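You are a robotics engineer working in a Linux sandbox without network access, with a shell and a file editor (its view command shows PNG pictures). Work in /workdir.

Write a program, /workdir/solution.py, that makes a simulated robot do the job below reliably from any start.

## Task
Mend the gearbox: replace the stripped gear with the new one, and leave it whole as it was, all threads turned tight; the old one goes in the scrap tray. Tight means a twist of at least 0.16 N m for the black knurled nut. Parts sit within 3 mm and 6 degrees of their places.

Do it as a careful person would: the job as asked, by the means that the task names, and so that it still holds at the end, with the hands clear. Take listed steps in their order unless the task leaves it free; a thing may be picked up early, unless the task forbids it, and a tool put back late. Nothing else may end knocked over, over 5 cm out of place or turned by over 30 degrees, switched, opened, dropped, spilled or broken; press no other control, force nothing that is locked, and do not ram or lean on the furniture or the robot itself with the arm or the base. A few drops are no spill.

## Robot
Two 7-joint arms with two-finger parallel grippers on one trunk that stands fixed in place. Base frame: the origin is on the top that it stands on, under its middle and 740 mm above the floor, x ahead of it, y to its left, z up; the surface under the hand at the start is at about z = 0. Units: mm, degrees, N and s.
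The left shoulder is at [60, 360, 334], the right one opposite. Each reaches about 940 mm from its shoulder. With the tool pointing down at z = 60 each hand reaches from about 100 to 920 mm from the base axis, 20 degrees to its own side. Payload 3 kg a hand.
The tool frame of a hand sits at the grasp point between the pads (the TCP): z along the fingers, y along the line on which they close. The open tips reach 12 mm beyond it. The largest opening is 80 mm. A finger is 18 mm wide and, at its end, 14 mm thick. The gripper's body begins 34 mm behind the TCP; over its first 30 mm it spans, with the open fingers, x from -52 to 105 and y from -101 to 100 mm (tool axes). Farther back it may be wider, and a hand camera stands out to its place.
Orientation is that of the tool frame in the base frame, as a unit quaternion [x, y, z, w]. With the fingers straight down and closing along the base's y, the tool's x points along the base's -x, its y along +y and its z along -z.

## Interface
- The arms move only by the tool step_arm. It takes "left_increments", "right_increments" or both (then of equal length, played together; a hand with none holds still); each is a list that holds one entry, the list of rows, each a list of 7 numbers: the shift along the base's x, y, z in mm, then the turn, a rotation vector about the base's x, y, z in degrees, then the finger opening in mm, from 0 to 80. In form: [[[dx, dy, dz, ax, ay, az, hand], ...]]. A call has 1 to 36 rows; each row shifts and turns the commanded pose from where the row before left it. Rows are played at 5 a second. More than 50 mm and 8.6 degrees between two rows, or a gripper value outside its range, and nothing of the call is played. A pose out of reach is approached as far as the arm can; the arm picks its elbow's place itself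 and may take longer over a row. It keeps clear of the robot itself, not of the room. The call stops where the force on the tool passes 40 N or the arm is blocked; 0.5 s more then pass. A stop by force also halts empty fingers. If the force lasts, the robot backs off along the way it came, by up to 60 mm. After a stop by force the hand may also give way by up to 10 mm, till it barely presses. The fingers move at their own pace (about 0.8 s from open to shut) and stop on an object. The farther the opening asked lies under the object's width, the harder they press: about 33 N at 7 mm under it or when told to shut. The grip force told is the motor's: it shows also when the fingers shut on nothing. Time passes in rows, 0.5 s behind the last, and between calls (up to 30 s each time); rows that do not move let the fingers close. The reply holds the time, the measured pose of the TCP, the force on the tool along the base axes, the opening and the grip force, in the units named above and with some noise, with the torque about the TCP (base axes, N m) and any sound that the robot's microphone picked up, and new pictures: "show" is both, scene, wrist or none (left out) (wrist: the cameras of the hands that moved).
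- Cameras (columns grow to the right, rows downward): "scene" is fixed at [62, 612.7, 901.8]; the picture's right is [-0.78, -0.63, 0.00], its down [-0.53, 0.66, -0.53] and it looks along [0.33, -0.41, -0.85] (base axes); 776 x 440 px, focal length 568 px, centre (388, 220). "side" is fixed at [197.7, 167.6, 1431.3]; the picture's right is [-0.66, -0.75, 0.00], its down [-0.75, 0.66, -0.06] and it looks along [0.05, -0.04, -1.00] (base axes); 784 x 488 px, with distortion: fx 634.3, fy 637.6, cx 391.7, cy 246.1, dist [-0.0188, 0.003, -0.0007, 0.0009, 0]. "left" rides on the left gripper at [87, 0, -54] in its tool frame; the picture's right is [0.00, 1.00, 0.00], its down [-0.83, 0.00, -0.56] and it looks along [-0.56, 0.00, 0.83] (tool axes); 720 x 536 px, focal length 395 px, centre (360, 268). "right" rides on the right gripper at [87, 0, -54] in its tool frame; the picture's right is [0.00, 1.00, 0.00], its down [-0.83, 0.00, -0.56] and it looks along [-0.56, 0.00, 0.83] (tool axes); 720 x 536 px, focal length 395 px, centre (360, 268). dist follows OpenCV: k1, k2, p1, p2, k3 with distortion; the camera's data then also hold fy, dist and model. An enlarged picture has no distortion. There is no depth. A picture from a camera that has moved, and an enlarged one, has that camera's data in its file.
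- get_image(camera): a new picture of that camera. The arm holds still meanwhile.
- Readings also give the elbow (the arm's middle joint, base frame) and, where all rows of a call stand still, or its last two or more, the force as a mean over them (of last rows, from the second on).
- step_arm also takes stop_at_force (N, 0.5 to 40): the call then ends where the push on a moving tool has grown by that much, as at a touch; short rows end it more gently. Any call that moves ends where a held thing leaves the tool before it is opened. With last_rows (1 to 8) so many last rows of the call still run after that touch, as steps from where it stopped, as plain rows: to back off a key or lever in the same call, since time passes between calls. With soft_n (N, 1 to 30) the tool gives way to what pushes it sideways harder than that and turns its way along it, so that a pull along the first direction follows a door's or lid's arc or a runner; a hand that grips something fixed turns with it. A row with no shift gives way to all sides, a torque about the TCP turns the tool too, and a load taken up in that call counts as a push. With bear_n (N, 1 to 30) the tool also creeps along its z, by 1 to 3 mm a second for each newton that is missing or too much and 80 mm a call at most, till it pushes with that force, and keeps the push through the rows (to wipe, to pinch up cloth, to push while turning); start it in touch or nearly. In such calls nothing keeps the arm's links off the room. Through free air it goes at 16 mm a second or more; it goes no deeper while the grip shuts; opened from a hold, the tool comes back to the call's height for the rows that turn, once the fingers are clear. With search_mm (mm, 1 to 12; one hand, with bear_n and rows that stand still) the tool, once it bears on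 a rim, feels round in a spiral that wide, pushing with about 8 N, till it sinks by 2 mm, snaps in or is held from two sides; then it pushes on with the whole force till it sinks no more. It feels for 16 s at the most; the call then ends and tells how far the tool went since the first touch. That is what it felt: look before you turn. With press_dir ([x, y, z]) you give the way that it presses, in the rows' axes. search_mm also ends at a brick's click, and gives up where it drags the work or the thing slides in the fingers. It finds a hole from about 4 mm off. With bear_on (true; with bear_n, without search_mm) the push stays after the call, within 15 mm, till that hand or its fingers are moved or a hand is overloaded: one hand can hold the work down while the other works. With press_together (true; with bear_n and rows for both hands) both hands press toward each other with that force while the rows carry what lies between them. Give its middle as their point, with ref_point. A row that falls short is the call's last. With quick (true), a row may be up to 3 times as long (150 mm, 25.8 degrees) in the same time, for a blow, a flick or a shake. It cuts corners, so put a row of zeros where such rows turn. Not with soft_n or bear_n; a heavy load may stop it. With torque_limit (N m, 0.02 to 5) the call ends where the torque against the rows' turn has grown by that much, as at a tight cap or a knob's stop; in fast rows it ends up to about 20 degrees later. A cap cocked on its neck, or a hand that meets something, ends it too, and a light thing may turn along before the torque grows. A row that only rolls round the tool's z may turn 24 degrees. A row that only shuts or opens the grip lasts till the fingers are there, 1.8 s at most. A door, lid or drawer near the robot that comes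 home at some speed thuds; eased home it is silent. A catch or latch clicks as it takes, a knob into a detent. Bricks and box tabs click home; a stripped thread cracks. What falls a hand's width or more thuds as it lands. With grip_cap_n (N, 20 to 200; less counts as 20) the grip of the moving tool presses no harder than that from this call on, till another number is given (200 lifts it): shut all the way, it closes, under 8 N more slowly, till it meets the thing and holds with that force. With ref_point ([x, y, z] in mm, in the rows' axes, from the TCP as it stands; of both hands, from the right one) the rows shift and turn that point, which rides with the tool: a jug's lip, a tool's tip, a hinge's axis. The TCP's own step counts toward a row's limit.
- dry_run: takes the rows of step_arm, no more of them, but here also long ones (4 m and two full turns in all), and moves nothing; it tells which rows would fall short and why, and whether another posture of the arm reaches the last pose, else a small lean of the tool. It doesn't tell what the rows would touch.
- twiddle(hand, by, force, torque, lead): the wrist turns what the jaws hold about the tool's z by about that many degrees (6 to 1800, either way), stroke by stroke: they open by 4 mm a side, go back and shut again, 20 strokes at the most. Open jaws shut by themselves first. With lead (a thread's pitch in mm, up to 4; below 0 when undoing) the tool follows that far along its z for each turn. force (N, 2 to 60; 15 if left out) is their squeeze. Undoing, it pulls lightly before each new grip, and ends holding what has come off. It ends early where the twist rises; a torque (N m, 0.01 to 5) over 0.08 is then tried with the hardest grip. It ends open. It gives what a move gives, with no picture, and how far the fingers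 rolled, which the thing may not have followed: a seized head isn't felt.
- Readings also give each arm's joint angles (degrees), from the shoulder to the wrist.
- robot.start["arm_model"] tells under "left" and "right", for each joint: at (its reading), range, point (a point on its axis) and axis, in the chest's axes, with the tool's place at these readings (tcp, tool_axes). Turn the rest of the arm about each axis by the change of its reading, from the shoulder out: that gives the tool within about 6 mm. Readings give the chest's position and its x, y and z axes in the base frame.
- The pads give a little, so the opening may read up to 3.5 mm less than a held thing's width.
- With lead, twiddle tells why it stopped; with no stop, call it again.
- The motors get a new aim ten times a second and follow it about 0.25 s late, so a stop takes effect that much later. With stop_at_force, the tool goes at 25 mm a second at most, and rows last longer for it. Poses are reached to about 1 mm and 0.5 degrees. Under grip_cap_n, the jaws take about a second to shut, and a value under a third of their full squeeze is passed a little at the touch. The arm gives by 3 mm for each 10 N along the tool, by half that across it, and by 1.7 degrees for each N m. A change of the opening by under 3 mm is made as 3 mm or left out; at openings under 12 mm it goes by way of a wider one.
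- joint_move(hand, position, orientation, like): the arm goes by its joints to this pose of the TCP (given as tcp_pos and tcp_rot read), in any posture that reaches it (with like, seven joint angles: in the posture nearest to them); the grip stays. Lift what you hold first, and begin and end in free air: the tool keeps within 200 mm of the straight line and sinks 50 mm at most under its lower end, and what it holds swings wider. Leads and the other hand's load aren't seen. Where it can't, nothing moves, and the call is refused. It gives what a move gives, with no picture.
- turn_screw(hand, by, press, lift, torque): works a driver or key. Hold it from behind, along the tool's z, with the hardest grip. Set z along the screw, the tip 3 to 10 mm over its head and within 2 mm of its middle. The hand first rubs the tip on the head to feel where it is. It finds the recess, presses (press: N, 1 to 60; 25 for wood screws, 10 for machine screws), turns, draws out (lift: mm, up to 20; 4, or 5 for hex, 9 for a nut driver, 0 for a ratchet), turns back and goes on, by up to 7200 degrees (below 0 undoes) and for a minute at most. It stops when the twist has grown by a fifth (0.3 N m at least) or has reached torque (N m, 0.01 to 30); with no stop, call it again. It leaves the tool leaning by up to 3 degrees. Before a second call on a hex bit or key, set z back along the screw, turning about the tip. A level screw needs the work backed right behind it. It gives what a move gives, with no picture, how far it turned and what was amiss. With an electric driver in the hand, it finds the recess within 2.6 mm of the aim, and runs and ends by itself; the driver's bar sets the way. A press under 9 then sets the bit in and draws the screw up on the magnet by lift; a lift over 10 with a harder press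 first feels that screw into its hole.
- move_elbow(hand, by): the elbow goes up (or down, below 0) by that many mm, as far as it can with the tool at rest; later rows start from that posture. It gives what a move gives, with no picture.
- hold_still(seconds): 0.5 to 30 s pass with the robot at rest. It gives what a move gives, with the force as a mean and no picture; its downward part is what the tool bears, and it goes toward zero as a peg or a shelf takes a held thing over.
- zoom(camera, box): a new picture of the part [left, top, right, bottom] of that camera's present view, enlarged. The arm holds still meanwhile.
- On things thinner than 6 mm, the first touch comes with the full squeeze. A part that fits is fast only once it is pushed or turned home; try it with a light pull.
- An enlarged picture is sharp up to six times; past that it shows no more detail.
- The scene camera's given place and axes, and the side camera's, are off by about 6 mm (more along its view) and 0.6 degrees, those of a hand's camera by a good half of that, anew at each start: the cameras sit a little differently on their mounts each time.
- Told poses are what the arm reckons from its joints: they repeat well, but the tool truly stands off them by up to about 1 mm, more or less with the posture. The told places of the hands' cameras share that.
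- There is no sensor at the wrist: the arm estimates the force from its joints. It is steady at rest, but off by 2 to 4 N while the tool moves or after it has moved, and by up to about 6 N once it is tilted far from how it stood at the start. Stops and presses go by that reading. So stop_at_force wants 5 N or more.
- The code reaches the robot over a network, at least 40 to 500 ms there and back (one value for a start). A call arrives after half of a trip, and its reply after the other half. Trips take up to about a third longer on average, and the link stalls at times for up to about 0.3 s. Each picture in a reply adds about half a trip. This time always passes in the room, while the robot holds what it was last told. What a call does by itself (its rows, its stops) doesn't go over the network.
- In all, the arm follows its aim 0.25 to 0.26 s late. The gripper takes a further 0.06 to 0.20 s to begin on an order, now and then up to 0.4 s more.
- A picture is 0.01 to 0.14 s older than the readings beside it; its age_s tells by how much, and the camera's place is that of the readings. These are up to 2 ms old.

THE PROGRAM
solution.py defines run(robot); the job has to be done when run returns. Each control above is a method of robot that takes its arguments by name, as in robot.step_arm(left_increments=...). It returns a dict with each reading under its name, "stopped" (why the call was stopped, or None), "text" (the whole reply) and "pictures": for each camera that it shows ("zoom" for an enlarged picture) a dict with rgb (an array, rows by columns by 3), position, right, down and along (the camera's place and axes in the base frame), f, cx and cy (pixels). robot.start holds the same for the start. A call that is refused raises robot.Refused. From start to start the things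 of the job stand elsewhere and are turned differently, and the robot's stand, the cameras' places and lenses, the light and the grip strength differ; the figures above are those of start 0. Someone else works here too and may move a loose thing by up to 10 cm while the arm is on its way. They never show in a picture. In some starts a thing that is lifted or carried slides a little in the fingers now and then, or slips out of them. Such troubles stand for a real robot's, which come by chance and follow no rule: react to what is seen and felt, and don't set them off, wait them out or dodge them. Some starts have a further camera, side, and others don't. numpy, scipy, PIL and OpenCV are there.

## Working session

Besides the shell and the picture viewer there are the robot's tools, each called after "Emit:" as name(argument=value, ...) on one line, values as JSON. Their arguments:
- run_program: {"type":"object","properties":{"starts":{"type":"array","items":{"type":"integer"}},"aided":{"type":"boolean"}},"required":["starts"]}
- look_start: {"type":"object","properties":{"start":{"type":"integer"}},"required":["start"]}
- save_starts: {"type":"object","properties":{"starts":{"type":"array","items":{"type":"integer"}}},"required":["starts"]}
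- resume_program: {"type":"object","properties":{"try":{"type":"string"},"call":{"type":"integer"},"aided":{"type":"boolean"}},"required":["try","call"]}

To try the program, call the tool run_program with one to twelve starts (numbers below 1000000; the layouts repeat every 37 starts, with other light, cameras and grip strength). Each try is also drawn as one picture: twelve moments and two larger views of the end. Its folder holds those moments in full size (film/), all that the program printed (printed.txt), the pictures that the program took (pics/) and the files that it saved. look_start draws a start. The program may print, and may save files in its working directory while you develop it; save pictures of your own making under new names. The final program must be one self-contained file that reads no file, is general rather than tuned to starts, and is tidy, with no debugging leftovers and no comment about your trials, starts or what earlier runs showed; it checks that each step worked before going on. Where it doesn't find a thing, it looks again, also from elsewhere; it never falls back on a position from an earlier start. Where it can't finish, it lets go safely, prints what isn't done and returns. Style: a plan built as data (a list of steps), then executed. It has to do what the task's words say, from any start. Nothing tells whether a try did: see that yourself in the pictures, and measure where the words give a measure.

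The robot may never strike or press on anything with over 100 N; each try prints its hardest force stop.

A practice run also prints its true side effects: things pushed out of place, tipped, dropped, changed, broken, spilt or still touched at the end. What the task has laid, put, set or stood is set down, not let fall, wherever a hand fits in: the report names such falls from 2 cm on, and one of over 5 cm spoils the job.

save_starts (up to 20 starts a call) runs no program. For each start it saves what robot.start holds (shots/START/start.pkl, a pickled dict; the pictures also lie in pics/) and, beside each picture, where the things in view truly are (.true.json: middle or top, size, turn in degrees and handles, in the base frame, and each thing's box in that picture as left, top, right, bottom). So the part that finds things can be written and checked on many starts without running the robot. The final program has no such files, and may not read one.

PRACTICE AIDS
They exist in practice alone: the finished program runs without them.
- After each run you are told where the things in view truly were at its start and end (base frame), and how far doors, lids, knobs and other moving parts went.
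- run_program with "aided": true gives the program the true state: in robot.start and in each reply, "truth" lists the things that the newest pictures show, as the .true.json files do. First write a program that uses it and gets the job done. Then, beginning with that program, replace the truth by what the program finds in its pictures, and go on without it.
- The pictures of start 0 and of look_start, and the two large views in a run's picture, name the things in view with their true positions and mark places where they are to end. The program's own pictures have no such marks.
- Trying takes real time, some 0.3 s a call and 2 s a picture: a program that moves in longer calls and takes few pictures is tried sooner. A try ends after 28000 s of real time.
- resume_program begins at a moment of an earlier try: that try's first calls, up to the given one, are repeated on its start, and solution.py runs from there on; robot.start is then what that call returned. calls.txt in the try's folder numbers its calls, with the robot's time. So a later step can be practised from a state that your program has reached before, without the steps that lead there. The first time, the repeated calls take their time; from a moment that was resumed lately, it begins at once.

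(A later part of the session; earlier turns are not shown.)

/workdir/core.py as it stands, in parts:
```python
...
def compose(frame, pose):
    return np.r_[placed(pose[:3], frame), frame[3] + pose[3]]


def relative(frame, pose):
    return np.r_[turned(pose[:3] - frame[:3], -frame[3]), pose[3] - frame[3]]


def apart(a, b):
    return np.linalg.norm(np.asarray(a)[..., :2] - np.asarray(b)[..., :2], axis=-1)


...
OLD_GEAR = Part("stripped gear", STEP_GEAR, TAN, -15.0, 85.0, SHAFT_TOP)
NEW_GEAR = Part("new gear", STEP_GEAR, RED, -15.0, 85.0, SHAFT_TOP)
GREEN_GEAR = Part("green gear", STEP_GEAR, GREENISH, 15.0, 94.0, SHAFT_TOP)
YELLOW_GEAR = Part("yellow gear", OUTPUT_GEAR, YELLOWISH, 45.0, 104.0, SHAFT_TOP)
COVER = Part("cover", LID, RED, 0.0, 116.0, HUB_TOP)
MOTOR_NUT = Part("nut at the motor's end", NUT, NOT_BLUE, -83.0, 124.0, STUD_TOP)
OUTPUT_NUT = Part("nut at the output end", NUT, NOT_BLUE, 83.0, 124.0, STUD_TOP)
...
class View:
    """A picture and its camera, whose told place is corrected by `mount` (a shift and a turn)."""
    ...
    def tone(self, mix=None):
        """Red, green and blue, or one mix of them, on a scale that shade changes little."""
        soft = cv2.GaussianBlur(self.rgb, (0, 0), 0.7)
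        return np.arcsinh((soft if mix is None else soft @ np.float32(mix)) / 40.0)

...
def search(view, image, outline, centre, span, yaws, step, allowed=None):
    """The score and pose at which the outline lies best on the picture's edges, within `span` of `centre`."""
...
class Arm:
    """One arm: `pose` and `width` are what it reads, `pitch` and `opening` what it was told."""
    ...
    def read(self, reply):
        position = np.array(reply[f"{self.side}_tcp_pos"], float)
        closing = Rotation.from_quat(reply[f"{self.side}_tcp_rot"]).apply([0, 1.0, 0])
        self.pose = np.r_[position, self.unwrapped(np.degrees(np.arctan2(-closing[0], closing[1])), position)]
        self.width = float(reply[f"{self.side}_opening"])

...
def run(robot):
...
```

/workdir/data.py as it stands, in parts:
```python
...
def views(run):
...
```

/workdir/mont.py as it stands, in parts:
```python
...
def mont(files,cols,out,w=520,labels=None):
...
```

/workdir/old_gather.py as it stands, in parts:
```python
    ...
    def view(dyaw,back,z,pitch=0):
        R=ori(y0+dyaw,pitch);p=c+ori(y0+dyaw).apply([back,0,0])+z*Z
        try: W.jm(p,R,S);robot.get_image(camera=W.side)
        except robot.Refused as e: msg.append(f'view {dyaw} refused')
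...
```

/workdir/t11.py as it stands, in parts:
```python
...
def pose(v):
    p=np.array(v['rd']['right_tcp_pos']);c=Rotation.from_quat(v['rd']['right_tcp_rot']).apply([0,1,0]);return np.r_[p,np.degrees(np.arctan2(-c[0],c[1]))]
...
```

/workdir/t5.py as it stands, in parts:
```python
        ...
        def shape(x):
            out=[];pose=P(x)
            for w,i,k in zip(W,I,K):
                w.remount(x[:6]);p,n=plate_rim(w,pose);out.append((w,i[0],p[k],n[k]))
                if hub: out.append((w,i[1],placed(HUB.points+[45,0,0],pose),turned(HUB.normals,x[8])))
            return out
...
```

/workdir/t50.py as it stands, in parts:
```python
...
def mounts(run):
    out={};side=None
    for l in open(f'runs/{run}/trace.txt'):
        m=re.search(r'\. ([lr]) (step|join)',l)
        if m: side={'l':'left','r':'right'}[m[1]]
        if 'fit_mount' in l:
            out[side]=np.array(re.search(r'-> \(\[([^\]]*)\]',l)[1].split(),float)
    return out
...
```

```bash
cd /workdir; cat dev.py; cat mc.py; cat t68.py; cat t67.py
```

```text
# development wrapper: logs every reply (log.pkl) and traces the program (trace.txt)
import sys,time,functools,traceback,pickle
sys.path.insert(0,'/workdir')
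import numpy as np
from lib0 import Log,extra
np.set_printoptions(precision=1,suppress=True,linewidth=200)
class TLog(Log):
    def __init__(s,robot):
        super().__init__(robot);s.t=robot.start['t'];s.tr=open('trace.txt','w');s.depth=0;s.truth=None
    def say(s,*a): print('%4d %6.1f'%(s.n,s.t),' '*s.depth,*a,file=s.tr,flush=True)
    def __getattr__(s,name):
        def call(**kw):
            try: rep=getattr(s.r,name)(**kw)
            except s.Refused as e: s.say('REFUSED',name,kw.get('position'),e);raise
            s.n+=1;pickle.dump((name,kw,rep),s.f);s.f.flush();s.t=rep.get('t',s.t)
            if rep.get('truth'): s.truth=rep['truth']
            if name!='get_image':
                h=kw.get('hand') or ('left' if 'left_increments' in kw else 'right')
                rows=kw.get(h+'_increments');d=np.sum(rows[0],0)[[0,1,2,5]] if rows else ''
                lim={k:v for k,v in kw.items() if k in('stop_at_force','torque_limit','bear_n')}
                s.say('.',h[0],name[:4],d,*lim.values(),'p',rep[h+'_tcp_pos'],'F',rep[h+'_ft_force'],'Mz',rep[h+'_moment'][2],'op',rep[h+'_opening'],
                      np.array(rep[h+'_joint angles']).round().astype(int) if name=='joint_move' else '',(rep['stopped'] or '')[-60:],extra(rep)[:200])
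            return rep
        return call
def show(v,core):
    if isinstance(v,core.Part): return v.name
    if isinstance(v,core.Arm): return v.side
    if isinstance(v,core.Grasp): return '<%s y%.0f p%.0f h%g/%g>'%(v.arm.side,v.yaw,v.pitch,v.hold.height,v.hold.ahead)
    if isinstance(v,(tuple,list)): return '('+', '.join(show(x,core) for x in v)+')'
    if isinstance(v,np.ndarray): return str(v) if v.size<12 else '..'
    if isinstance(v,float): return '%.2f'%v
    if isinstance(v,(int,str,bool,np.bool_)) or v is None: return str(v)
    return '..'
QUIET={'taker','route','footprints','seating','on_board','board_gap','obstacles','clearance','stud_reach','heading','other','use','open_ground','seat_twist','strain','best_spot','go_over','attempt','tray_spot','in_tray','ground','has_slipped','see_load','turn_nut'}
def instrument(core,robot):
    L=TLog(robot)
    def wrapf(f,name,method):
        @functools.wraps(f)
        def g(*a,**k):
            args=' '.join(show(x,core) for x in a[1:] if show(x,core)!='..')
            if method: L.say(name,args)
            L.depth+=1
            try: r=f(*a,**k)
            except core.Trouble as e:
                if not getattr(e,'told',0): L.say('TROUBLE in',name,':',e);e.told=1;print('%d t%.0f %s: %s'%(L.n,L.t,name,str(e)[:70]))
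                raise
            finally: L.depth-=1
            if r is not None or not method: L.say(name,'' if method else args,'->',show(r,core))
            return r
        return g
    for n,f in list(vars(core.Job).items()):
        if callable(f) and not n.startswith('_') and n not in QUIET and not isinstance(f,staticmethod): setattr(core.Job,n,wrapf(f,n,True))
    for n in('sight_gearbox','fit_mount','confirm_gearbox','glimpse','sight'): setattr(core,n,wrapf(getattr(core,n),n,False))
    return L
def main(robot,entry=None):
    import core,shutil
    shutil.copy('/workdir/core.py','core_used.txt')
    L=instrument(core,robot);t=time.time()
    try: (entry or core.run)(L)
    except Exception: L.say(traceback.format_exc());print(traceback.format_exc()[-600:])
    print('real %.0f s'%(time.time()-t))
# Monte Carlo of the planner on random layouts
import pickle,time,sys,cv2,collections
from core import *
from t9 import R,draw,mont
from multiprocessing import Pool
cv2.setNumThreads(1)
np.set_printoptions(precision=0,suppress=True,linewidth=200)
START=pickle.load(open('/workdir/shots/0/start.pkl','rb'))
def corners(b): return np.array([b.middle+turned([x*b.half[0],y*b.half[1],0],b.yaw) for x in(-1,1) for y in(-1,1)])
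def layout(seed):
    g=np.random.default_rng(seed);r=R();r.start=START;J=Job(r);U=g.uniform
    J.board=np.r_[U(305,352),U(-53,153),0,U(-94,-86)];J.tray=compose(J.board,np.r_[295,65,0,0.])
    while 1:
        J.gearbox=compose(J.board,np.r_[U(-170,104),U(-55,64),0,np.clip(g.normal(0,20),-48,45)]);B=Block(J.gearbox[:3],J.gearbox[3],PLATE_HALF)
        n=compose(J.board,np.r_[U(-290,36),U(-124,-46),12,U(0,360)])
        if -105<J.gearbox[1]<175 and J.gearbox[0]>254 and n[0]>220 and J.board_gap(corners(B)).max()<0 and B.gap(Block(J.tray[:3],J.tray[3],TRAY_HALF))>10 and B.gap(Block(n[:3],J.gearbox[3],(24,24)))>8: break
    J.loose[NEW_GEAR]=n;J.worker=J.arm=max(J.left,J.right,key=J.stud_reach)
    return J,g
def moved(J,part,g,count):
    p0=J.loose[part];out=[]
    for _ in range(200):
        p=p0+np.r_[turned([g.uniform(45,100),0,0],g.uniform(0,360)),g.normal(0,6)]
        B=Block(p[:3],p[3] if part is COVER else J.board[3],part.shape.half)
        oth=[Block(J.tray[:3],J.tray[3],TRAY_HALF),Block(J.gearbox[:3],J.gearbox[3],PLATE_HALF)]+[Block(q[:3],q[3],o.shape.half) for o,q in J.loose.items() if o is not part]
        gaps=J.board_gap(corners(B))
        if (gaps.max()>0 if p0[2]>5 else gaps.min()<0) or min(B.gap(o) for o in oth)<2: continue
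        J.loose[part]=p;G=J.choose_grasp(part);J.cases.append((part.name,{k.name:v for k,v in J.loose.items()}))
        if G is None and hasattr(J,'choose_drag'): out.append((part.name,'drag' if J.choose_drag(part) else 'none',p))
        else: out.append((part.name,'none' if G is None else 'tight' if J.clearance(part,p[:3],G)<1 else 'ok' if G.arm is J.worker and not G.pitch else 'lean',p))
        if len(out)==count: break
    J.loose[part]=p0;return out
def plan(s):
    J,g=layout(s);J.cases=[('first',{'new gear':J.loose[NEW_GEAR]})];o=[J.worker.side[0]];M=[];bad=None
    try:
        G=J.choose_grasp(NEW_GEAR);p=J.loose[NEW_GEAR]
        if G is None: raise Trouble('no grasp of the new gear')
        if G.hold is not NEW_GEAR.shape.hold or G.arm is not J.worker:
            M+=moved(J,NEW_GEAR,g,3)
            a=J.arm=G.arm;a.pitch=G.pitch;a.pose=np.r_[p[:3],G.yaw];del J.loose[NEW_GEAR];J.load=NEW_GEAR;J.grasp=G;J.held=np.r_[0,0,0,p[3]-G.yaw]
            f,y=J.free_spot(J.worker);J.loose[NEW_GEAR]=np.r_[f,y+J.held[3]]
        a=J.arm=J.worker;a.pitch=0
        for part in (OUTPUT_NUT,MOTOR_NUT,COVER,YELLOW_GEAR,GREEN_GEAR):
            a.pose=np.r_[seat_of(part,J.gearbox)[:3],J.heading()];J.load=part;J.grasp=Grasp(a,0.,0.,part.shape.hold);del J.mounted[part];J.held=np.r_[0,0,0,J.gearbox[3]-a.pose[3]-part.shape.hold_phase]
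            f,y=J.free_spot(a);o.append((part.name,int(J.clearance(part,f,Grasp(a,y,0.,part.shape.hold))),f[2]));J.loose[part]=np.r_[f,y+J.held[3]]
        im=draw(J)
        if max(J.tray_spot(OLD_GEAR,a)[0],J.tray_spot(OLD_GEAR,J.other(a))[0])<-3: raise Trouble('tray')
        for part in (NEW_GEAR,GREEN_GEAR,YELLOW_GEAR,COVER,MOTOR_NUT,OUTPUT_NUT):
            G=J.choose_grasp(part)
            if G is None: raise Trouble('no grasp of '+part.name)
            if G.arm is not a or G.pitch: o.append(('again',0,12))
            M+=moved(J,part,g,4);del J.loose[part]
    except Trouble as e: bad=str(e);im=draw(J)
    return s,bad,o,M,im[40:460,80:1040],J.cases
if __name__=='__main__':
    t=time.time()
    with Pool(2) as P: out=P.map(plan,range(int(sys.argv[1]),int(sys.argv[2])),1)
    print(collections.Counter(b for _,b,*_ in out),[s for s,b,*_ in out if b],'%.0f s'%(time.time()-t))
    sp=[x for _,_,o,*_ in out for x in o[1:]]
    print('on table',collections.Counter(n for n,c,z in sp if z<5),'tight<8',collections.Counter(n for n,c,z in sp if c<8))
    C=collections.Counter((n,k) for *_,M,_,_ in out for n,k,p in M)
    for n in sorted({n for n,k in C}): print(n,{k:v for (m,k),v in C.items() if m==n})
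    B=[(s,im) for s,b,_,_,im,_ in out if b][:16] or [(s,im) for s,b,_,_,im,_ in out][:16]
    mont([im for _,im in B],4,'v/m.png',480,[str(s) for s,_ in B])
    pickle.dump([x[:4]+x[5:] for x in out],open('v/mc.pkl','wb'))
# how held parts moved in the fingers (true place against the TCP)
import glob,sys,pickle,numpy as np
from core import *
np.set_printoptions(precision=0,suppress=True,linewidth=200)
def load(f):
    F=open(f,'rb');out=[]
    while 1:
        try: x=pickle.load(F)
        except EOFError: return out
        if isinstance(x,tuple) and len(x)==3: x[2].pop('pictures',None);out.append(x)
PARTS=('new gear','stripped gear','green gear','yellow output gear','clear gear cover','black knurled nut')
for f in sorted(sum((glob.glob('runs/%s*/log.pkl'%a) for a in sys.argv[1:]),[])):
    L=load(f);ref=None;o=[]
    for i,(n,kw,rep) in enumerate(L):
        if n!='step_arm': continue
        h='left' if 'left_increments' in kw else 'right';rows=np.array(kw[h+'_increments'][0]);p=np.array(rep[h+'_tcp_pos']);R=Rotation.from_quat(rep[h+'_tcp_rot'])
        T=[t for t in rep.get('truth') or [] if t['name'] in PARTS];lost='left the tool' in (rep.get('stopped') or '')
        if rows[-1,6]>0 or lost:
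            if o: print(f[5:8],f[14:17],name[:9],'w%.0f'%w,*o,'LOST %d'%i if lost else 'ok')
            elif lost: print(f[5:8],f[14:17],name[:9],'w%.0f'%w,'LOST %d z%.0f'%(i,p[2]))
            ref=None;o=[];continue
        if ref is None:
            t=min(T,key=lambda t:np.linalg.norm(np.array(t['centre'])-p),default=None)
            if t and rep[h+'_opening']>5: name=t['name'];ref=R.inv().apply(np.array(t['centre'])-p);w=rep[h+'_opening'];last=np.zeros(3)
            continue
        t=min((t for t in T if t['name']==name),key=lambda t:np.linalg.norm(np.array(t['centre'])-p),default=None)
        if t is None: continue
        d=R.inv().apply(np.array(t['centre'])-p)-ref
        if np.linalg.norm(d-last)>2.6 and np.linalg.norm(d)<30: o.append('%d%s z%.0f t%d w%.1f'%(i,d,p[2],t['tilt'],rep[h+'_opening']));last=d
# slide checks: the view after gripping against the view over the pin
import re,sys,glob,numpy as np
from core import *
np.set_printoptions(precision=1,suppress=True,linewidth=200)
for f in sorted(sum((glob.glob('runs/%s*/trace.txt'%a) for a in sys.argv[1:]),[])):
    L=open(f).readlines();first=False;o=[]
    for i,l in enumerate(L):
        m=re.search(r'close_on (.*?) \[.*y(-?\d+) ',l)
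        if m: first=True
        m=re.search(r'confirm_gearbox \[([^\]]*)\] -> (.*)',l)
        if m:
            a=np.array(m[1].split(),float);c='None' if 'None' in m[2] else '%.1f'%relative(a,np.array(m[2].strip()[1:-1].split(),float))[1]
        m=re.search(r' sight (.*?) \[([^\]]*)\] True -> \(([\d.]+), \[([^\]]*)\]',l)
        if m:
            a,b=np.array(m[2].split(),float),np.array(m[4].split(),float);d=apart(a,b)
            if first: first=False;d0=d;s0=m[3]
            elif a[2]>140 and 'slid' in ''.join(L[i:i+25]).split('release')[-1][:400] or 'confirm' in L[i-1]: o.append('%s %s:%.1f/%s %.1f/%s'%(c,m[1][:3]+m[1][11:12],d0,s0[1:],d,m[3][1:]))
    print(f[14:17],' | '.join(o))
```

```bash
cd /workdir; time python3 t68.py 040 039 2>&1 | cut -c1-170; ls runs | sed 's/_.*//' | sort | uniq -c | tail -12; df -h . | tail -1
```

```text
039 134 green gea w47 215[-0. -0.  4.] z185 t0 w46.4 LOST 216
039 134 new gear w47 249[0. 0. 3.] z185 t0 w46.4 LOST 250
039 137 black knu w26 96[ 0. -0.  4.] z186 t0 w25.7 ok
039 137 stripped  w46 LOST 235 z186
039 137 black knu w26 462[ 3.  1. -0.] z139 t0 w26.4 ok
039 146 new gear w16 LOST 26 z186
039 146 new gear w16 LOST 38 z151
039 146 black knu w26 550[-3.  0. -0.] z140 t0 w25.6 ok
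039 147 clear gea w45 LOST 360 z129
039 147 black knu w26 398[-1. -1.  2.] z185 t0 w25.4 400[ 0. -0.  5.] z185 t0 w25.4 ok
039 147 black knu w26 654[-3. -0. -0.] z140 t0 w26.0 ok
039 148 black knu w26 531[ 3. -0. -0.] z140 t0 w26.0 ok
039 149 new gear w47 275[1. 1. 3.] z186 t0 w46.5 ok
039 149 clear gea w46 358[-0. -0.  5.] z214 t1 w45.1 ok
039 151 stripped  w47 215[-0.  1.  3.] z185 t0 w46.5 ok
039 151 green gea w47 262[ 1. -1.  5.] z184 t1 w46.5 ok
039 151 yellow ou w15 306[-1.  1.  4.] z185 t1 w14.8 ok
039 151 clear gea w46 349[ 1. -0.  6.] z186 t0 w45.0 LOST 352
039 174 green gea w47 LOST 218 z185
039 174 stripped  w47 255[1. 1. 5.] z185 t1 w46.4 ok
039 174 black knu w26 432[ 3.  0. -1.] z140 t0 w26.0 ok
039 179 yellow ou w15 330[1. 0. 5.] z185 t0 w14.8 332[ 0. -1.  8.] z185 t0 w14.6 ok
039 179 black knu w26 469[ 3.  0. -1.] z140 t0 w25.8 ok
040 152 black knu w26 LOST 95 z154
040 152 clear gea w45 182[-0. -1.  3.] z34 t0 w45.2 ok
040 152 black knu w26 357[ 0. -0.  7.] z171 t1 w25.2 358[ 0.  1. 10.] z172 t1 w25.2 ok
040 152 black knu w26 401[1. 0. 5.] z170 t1 w25.6 ok
040 153 black knu w26 117[-1.  1.  3.] z170 t0 w25.7 ok
040 153 stripped  w46 253[0. 0. 4.] z138 t1 w46.5 ok
040 153 black knu w25 478[0. 0. 3.] z172 t1 w25.4 ok
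040 154 black knu w26 LOST 165 z56
040 155 black knu w26 117[ 1. -0.  4.] z170 t1 w25.6 ok
040 155 clear gea w45 LOST 205 z168
040 155 black knu w25 494[-0.  0.  6.] z171 t0 w25.1 ok
040 157 black knu w26 167[-1. -1.  4.] z170 t0 w25.7 ok
040 157 clear gea w45 184[-1.  0.  3.] z168 t0 w45.0 ok
040 157 stripped  w47 LOST 238 z54
040 159 black knu w26 LOST 98 z124
040 159 black knu w26 158[-1. -3.  0.] z144 t0 w25.7 ok
040 159 black knu w26 190[-1. -2.  2.] z36 t0 w25.6 ok
040 159 stripped  w46 LOST 257 z169
040 159 new gear w46 309[-0.  0.  3.] z168 t0 w46.3 LOST 311
040 160 stripped  w47 217[1. 1. 4.] z169 t1 w46.4 ok
040 160 clear gea w46 327[0. 0. 5.] z186 t1 w45.1 LOST 331
040 160 black knu w26 480[ 3. -0. -1.] z140 t0 w25.9 484[ 6. -0. -1.] z140 t0 w26.2 ok
040 162 black knu w26 97[1. 1. 3.] z171 t0 w25.6 ok
040 162 black knu w26 167[0. 0. 3.] z171 t1 w25.6 ok
040 162 clear gea w45 LOST 185 z99
040 162 green gea w47 240[-0. -0.  4.] z168 t0 w46.4 ok
040 162 new gear w47 LOST 281 z168
040 162 new gear w47 300[ 1. -1.  4.] z168 t179 w46.8 ok
      1 029
      1 030
     12 031
      8 032
      1 033
      1 034
     12 035
      1 036
      8 037
     12 038
     12 039
     12 040
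/dev/vda        252G   16G   66G  20% /
real	0m5.357s
user	0m2.676s
sys	0m1.838s
```

```bash
cd /workdir; cat data.py; time python3 mc.py 0 40
```

```text
import sys,glob,pickle,numpy as np
from lib0 import readlog
def views(run):
    "list of (index, side, picture dict, truth, last readings)"
    L=readlog(f'/workdir/runs/{run}/log.pkl');out=[];last=L[0][2]
    for i,(n,kw,rep) in enumerate(L):
        if 'right_tcp_pos' in rep or 'left_tcp_pos' in rep: last={**last,**rep}
        if i==0: continue
        for cam,p in rep.get('pictures',{}).items():
            out.append(dict(i=i,cam=cam,pic=p,truth=rep.get('truth'),rd=last,kw=kw))
    return out,L[0][2]
S21=[0,3,4,5,10,13,14,21,24,26,33,36]
Counter({None: 40}) [] 270 s
on table Counter() tight<8 Counter({'green gear': 1})
cover {'tight': 2, 'ok': 101, 'none': 3, 'lean': 50}
green gear {'ok': 78, 'lean': 82}
new gear {'ok': 128, 'lean': 116}
nut at the motor's end {'lean': 53, 'ok': 104, 'tight': 3}
nut at the output end {'ok': 114, 'lean': 42, 'tight': 3, 'none': 1}
yellow gear {'ok': 120, 'lean': 40}
real	4m30.506s
user	8m40.424s
sys	0m0.234s
```

```bash
cd /workdir; grep -n "close_on stripped\|close_on new gear\|close_on green\|close_on yellow" -A9 runs/040_start161/trace.txt | grep "close_on\|sight" | cut -c1-200; cat mont.py; ls runs/040_start161 runs/040_start161/pics | head -30
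```

```text
39:  20   37.9    close_on new gear [275.4 227.2  12.   25.8] <left y-46 p28 h21.5/0>
290: 193  422.1    close_on yellow gear [ 291.3 -138.4  104.   239.9] <left y-120 p0 h27/0>
295- 198  431.3     sight yellow gear [ 292.2 -138.   103.6  239.9] True -> (0.30, [ 291.8 -137.9  103.6  240.3])
319: 210  459.5    close_on green gear [ 306.5 -112.4   94.   239.9] <left y-120 p0 h13/0>
324- 215  469.9     sight green gear [ 307.3 -111.7   94.2  239.9] True -> (0.32, [ 306.2 -112.7   94.2  240. ])
349: 227  498.8     close_on stripped gear [321.5 -86.2  85.  239.9] <left y-120 p0 h13/0>
354- 232  509.5      sight stripped gear [322.1 -85.8  85.  239.9] True -> (0.22, [321.1 -86.8  85.  240.6])
393: 250  545.9      close_on new gear [382.  229.8  12.   16.5] <left y-55 p0 h13/0>
398- 255  558.6       sight new gear [382.9 230.5  11.7  16.5] True -> (0.53, [383.3 229.2  11.7  16.4])
435: 273  591.4      close_on green gear [225.6 106.7  12.   25.3] <left y-47 p0 h13/0>
440- 278  603.8       sight green gear [225.7 107.3  11.9  25.3] True -> (0.41, [226.5 105.9  11.9  24.9])
480: 299  639.0      close_on yellow gear [ 382.8 -218.7   12.     3.6] <left y-200 p0 h27/0>
485- 304  650.8       sight yellow gear [ 384.  -218.2   12.     3.6] True -> (0.52, [ 383.  -217.3   12.     3.9])
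import sys,cv2,numpy as np
def mont(files,cols,out,w=520,labels=None):
    ims=[]
    for i,f in enumerate(files):
        im=cv2.imread(f) if isinstance(f,str) else f
        h=int(im.shape[0]*w/im.shape[1])
        im=cv2.resize(im,(w,h),interpolation=cv2.INTER_AREA if w<im.shape[1] else cv2.INTER_CUBIC)
        lab=labels[i] if labels else (f[-28:] if isinstance(f,str) else str(i))
        cv2.putText(im,lab,(4,16),0,0.5,(0,0,0),3);cv2.putText(im,lab,(4,16),0,0.5,(0,255,255),1)
        ims.append(im)
    H=max(i.shape[0] for i in ims)
    ims=[cv2.copyMakeBorder(i,0,H-i.shape[0],0,0,cv2.BORDER_CONSTANT) for i in ims]
    while len(ims)%cols: ims.append(np.zeros_like(ims[0]))
    cv2.imwrite(out,np.vstack([np.hstack(ims[i:i+cols]) for i in range(0,len(ims),cols)]))
if __name__=='__main__':
    mont(sys.argv[4:],int(sys.argv[2]),sys.argv[1],int(sys.argv[3]))
runs/040_start161:
calls.txt
core_used.txt
film
film.png
log.pkl
pics
printed.txt
solution.py
trace.txt

runs/040_start161/pics:
000_left.json
000_left.png
000_right.json
000_right.png
000_scene.json
000_scene.png
000_side.json
000_side.png
004_right.json
004_right.png
008_left.json
008_left.png
011_left.json
011_left.png
014_left.json
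014_left.png
016_left.json
016_left.png
```

```bash
cd /workdir; cat > t70.py <<'E'
from data import views
from mont import mont
import cv2,numpy as np
V,_=views('040_start161')
print([v['i'] for v in V])
S=[v for v in V if v['i'] in (198,209,215,226,232,255)]
ims=[cv2.cvtColor(np.asarray(v['pic']['rgb']),cv2.COLOR_RGB2BGR)[100:500,160:560] for v in S]
mont(ims,3,'v/m.png',520,[str(v['i']) for v in S])
E
python3 t70.py
```

```text
[3, 6, 8, 10, 12, 14, 16, 20, 36, 41, 106, 111, 176, 181, 193, 198, 210, 215, 227, 232, 236, 246, 250, 255, 258, 269, 273, 278, 281, 295, 299, 304, 307, 318, 322, 327, 330, 346, 350, 355, 358, 375, 380, 429, 431, 433, 435, 437, 439, 441, 452, 456, 461, 464, 481, 486, 535, 537, 539, 541, 543, 545, 547, 558, 563, 567, 571, 575, 579, 582]
```

View /workdir/v/m.png

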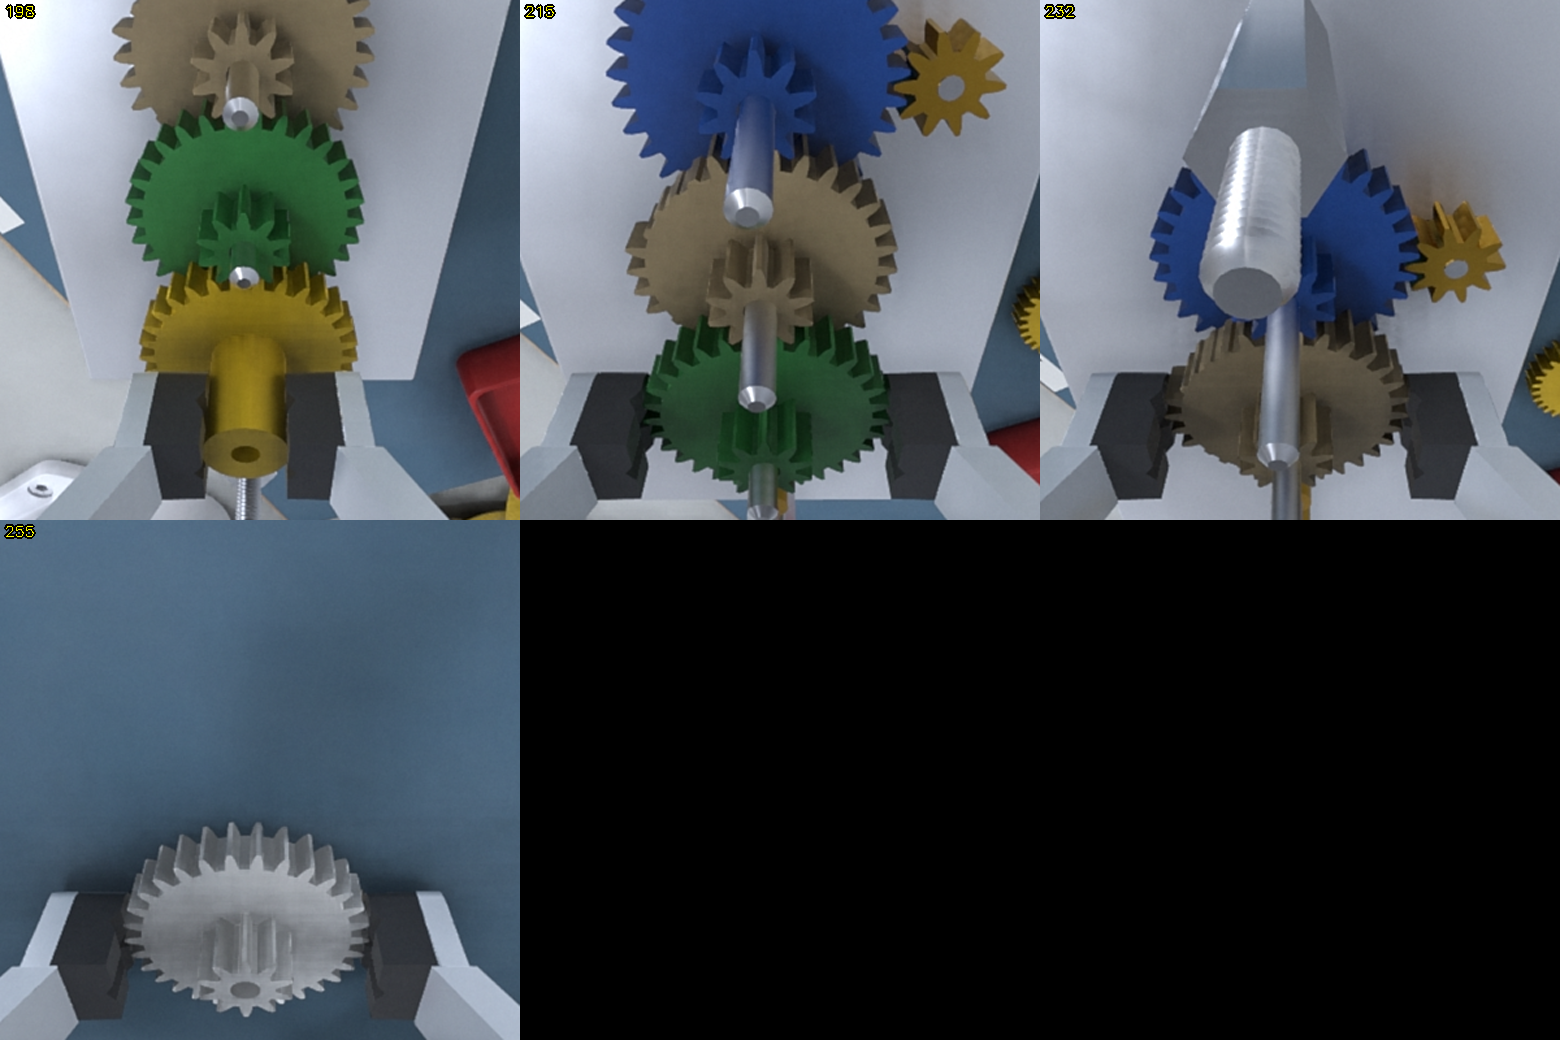

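```bash
cd /workdir; cat > t71.py <<'E'
# slide depth from the in-hand picture, against the truth
import re,sys,glob,pickle,numpy as np,cv2
from core import *
from data import views
from multiprocessing import Pool
cv2.setNumThreads(1)
np.set_printoptions(precision=1,suppress=True,linewidth=200)
P={p.name:p for p in (OLD_GEAR,NEW_GEAR,GREEN_GEAR,YELLOW_GEAR,COVER,MOTOR_NUT,OUTPUT_NUT)}
TN={'new gear':'new gear','green gear':'green gear','yellow gear':'yellow output gear','cover':'clear gear cover'}
def depth_of(view,part,seen,span):
    image=view.tone()
    return max((search(view,image,part.shape.outline,seen-[0,0,d,0],span,seen[3]+np.arange(-3,3.1,1.5),0.7)[0],d) for d in np.arange(-1,12,0.5))
def one(run):
    V,st=views(run);V={v['i']:v for v in V};L=open(f'runs/{run}/trace.txt').readlines();mounts={};out=[];first=None;side=None
    class R: start=st
    arms={s:Arm(R,s) for s in('left','right')}
    for i,l in enumerate(L):
        m=re.search(r'measure_camera (\w+)',l)
        if m: side=m[1]
        m=re.search(r'fit_mount.*-> \(\[([^\]]*)\]',l)
        if m: mounts[side]=np.array(m[1].split(),float)
        if re.search(r' close_on ',l): first=None
        m=re.search(r' sight (.*?) \[([^\]]*)\] True -> \(([\d.]+), \[([^\]]*)\]',l)
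        if not m: continue
        v=V[int(l.split()[0])];part=P[m[1]];a=arms[v['cam']];a.read(v['rd']);view=View(v['pic'],mounts[v['cam']]);pose=np.r_[view.told[0]+a.tcp_from_camera@view.told[1],a.pose[3]]
        T=min((t for t in v['truth'] or [] if t['name']==TN.get(part.name,'black knurled nut')),key=lambda t:np.linalg.norm(np.array(t['centre'])-pose[:3]),default=None)
        tr=relative(pose,np.r_[T['centre'],0])[:3] if T else np.full(3,np.nan)
        if first is None:
            if part is OLD_GEAR: continue
            first=relative(pose,np.array(m[4].split(),float)),tr,float(m[3]);continue
        if 'confirm' not in L[i-1]: continue
        seen=compose(pose,first[0]);d=tr-first[1]
        out.append((run[-3:],part.name[:3]+part.name[11:12],d,first[2],*depth_of(view,part,seen,0.01),*depth_of(view,part,seen,1.0),apart(np.array(m[4].split(),float),seen)))
    return out
if __name__=='__main__':
    runs=sorted(r[5:] for a in sys.argv[1:] for r in glob.glob('runs/%s*'%a))
    with Pool(2) as Q: O=sum(Q.map(one,runs,1),[])
    for o in O:
        if abs(o[2][2])>1 or abs(o[5])>0.6 or abs(o[7])>0.6 or o[4]<0.25: print(o[0],o[1],o[2],' s0 %.2f | %.2f %.1f | %.2f %.1f | old %.1f'%o[3:])
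    print(len(O))
E
time python3 t71.py 040
```

```text
152 yel [0.5 1.  0.4]  s0 0.40 | 0.26 1.0 | 0.27 1.5 | old 0.3
152 nutm [-1.2  0.4 -9.9]  s0 0.71 | 0.82 11.0 | 0.83 11.5 | old 9.8
152 nutm [-0.2 -0.1 -0.7]  s0 0.67 | 0.72 2.0 | 0.72 2.5 | old 2.7
152 nutm [-0.8  0.5 -4.4]  s0 0.69 | 0.79 5.0 | 0.79 6.0 | old 7.6
152 nutm [ 0.2 -0.4  0.6]  s0 0.70 | 0.70 0.5 | 0.70 1.0 | old 0.3
152 nuto [ 0.   0.9 -0.4]  s0 0.72 | 0.73 0.5 | 0.75 1.0 | old 0.3
153 yel [-0.4  0.3 -0.3]  s0 0.46 | 0.30 1.0 | 0.30 1.0 | old 0.1
153 nutm [-0.2  1.2  0.3]  s0 0.74 | 0.71 0.5 | 0.72 1.0 | old 0.5
153 nuto [-0.6  0.3 -3.2]  s0 0.71 | 0.79 4.5 | 0.80 4.5 | old 5.1
153 nuto [-0.3  0.3 -0.3]  s0 0.69 | 0.73 0.5 | 0.77 1.0 | old 0.4
154 yel [ 0.7  0.7 -0. ]  s0 0.39 | 0.29 0.5 | 0.30 1.0 | old 0.0
154 cov [1.2 0.1 0.2]  s0 0.61 | 0.47 1.0 | 0.47 1.5 | old 0.2
154 nuto [0.8 0.6 0.2]  s0 0.69 | 0.76 0.5 | 0.79 1.0 | old 0.2
155 nutm [ 0.3  1.4 -0.2]  s0 0.70 | 0.79 0.5 | 0.81 1.0 | old 0.1
155 nuto [ 0.3 -0.3 -1.3]  s0 0.73 | 0.86 2.0 | 0.86 2.0 | old 3.5
155 nuto [ 0.8  0.7 -6.2]  s0 0.72 | 0.79 7.5 | 0.79 8.5 | old 9.6
155 nuto [ 0.6  0.3 -0.9]  s0 0.75 | 0.81 0.5 | 0.83 1.0 | old 0.3
156 yel [ 0.2  0.4 -0.1]  s0 0.45 | 0.24 0.5 | 0.24 1.0 | old 0.2
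157 nutm [-1.1 -0.9 -2.3]  s0 0.62 | 0.85 3.0 | 0.85 3.0 | old 4.5
157 nutm [-0.1 -0.5 -0. ]  s0 0.67 | 0.80 0.5 | 0.80 1.0 | old 0.2
157 nuto [ 0.2 -1.3  0.5]  s0 0.66 | 0.79 0.5 | 0.81 1.0 | old 0.1
158 gre [-0.5 -0.3 -0.8]  s0 0.49 | 0.48 0.5 | 0.49 1.0 | old 0.1
158 yel [ 0.2 -0.1  0.1]  s0 0.48 | 0.33 0.5 | 0.33 1.0 | old 0.1
158 nutm [-0.5 -0.6  0.2]  s0 0.70 | 0.82 0.5 | 0.83 1.0 | old 0.2
158 nuto [-0.5 -0.4 -0.1]  s0 0.69 | 0.74 0.5 | 0.77 1.0 | old 0.2
159 new [-0.   0.5 -3.8]  s0 0.47 | 0.31 3.5 | 0.33 4.5 | old 8.5
160 new [-0.1  0.7  0.3]  s0 0.59 | 0.31 0.5 | 0.32 1.0 | old 0.1
160 yel [-0.2 -0.3  0.8]  s0 0.47 | 0.25 0.0 | 0.25 0.0 | old 0.3
160 cov [-0.3  0.2 -4.9]  s0 0.60 | 0.35 6.5 | 0.35 6.5 | old 7.5
160 nutm [ 0.2 -0.8  0.2]  s0 0.70 | 0.81 0.5 | 0.83 1.0 | old 0.4
160 nuto [-0.4  0.2 -0.6]  s0 0.64 | 0.76 0.0 | 0.78 1.0 | old 0.6
161 gre [0.5 1.7 0.4]  s0 0.41 | 0.33 0.0 | 0.34 1.0 | old 0.1
161 yel [-0.1 -0.1  0.7]  s0 0.52 | 0.32 0.5 | 0.32 1.5 | old 0.2
161 nutm [0.4 1.5 0.4]  s0 0.64 | 0.84 1.0 | 0.85 1.5 | old 0.3
161 nuto [0.2 0.9 0.7]  s0 0.69 | 0.83 1.0 | 0.84 1.5 | old 0.3
162 new [ 0.6  0.8 -2.3]  s0 0.50 | 0.39 3.0 | 0.39 3.0 | old 5.0
162 new [ 1.3  0.8 -4.4]  s0 0.10 | 0.09 4.0 | 0.09 4.0 | old 9.4
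162 new [0.2 0.5 0.2]  s0 0.10 | 0.06 -1.0 | 0.06 -1.0 | old 6.8
162 new [ 0.6 -0.2 -0.1]  s0 0.11 | 0.08 -0.5 | 0.08 -0.5 | old 15.0
162 new [ 0.9  0.9 -0.7]  s0 0.10 | 0.08 4.5 | 0.08 4.5 | old 10.9
162 new [0.4 0.9 0.1]  s0 0.09 | 0.06 0.0 | 0.07 5.0 | old 11.3
163 yel [-0.8 -0.3  0.5]  s0 0.45 | 0.27 1.0 | 0.27 1.5 | old 0.2
163 nutm [-0.1 -1.  -0.5]  s0 0.66 | 0.78 0.5 | 0.78 1.0 | old 0.2
163 nuto [-0.8 -1.2  0.2]  s0 0.73 | 0.74 0.5 | 0.76 1.0 | old 0.2
73
real	0m38.539s
user	1m6.851s
sys	0m1.870s
```

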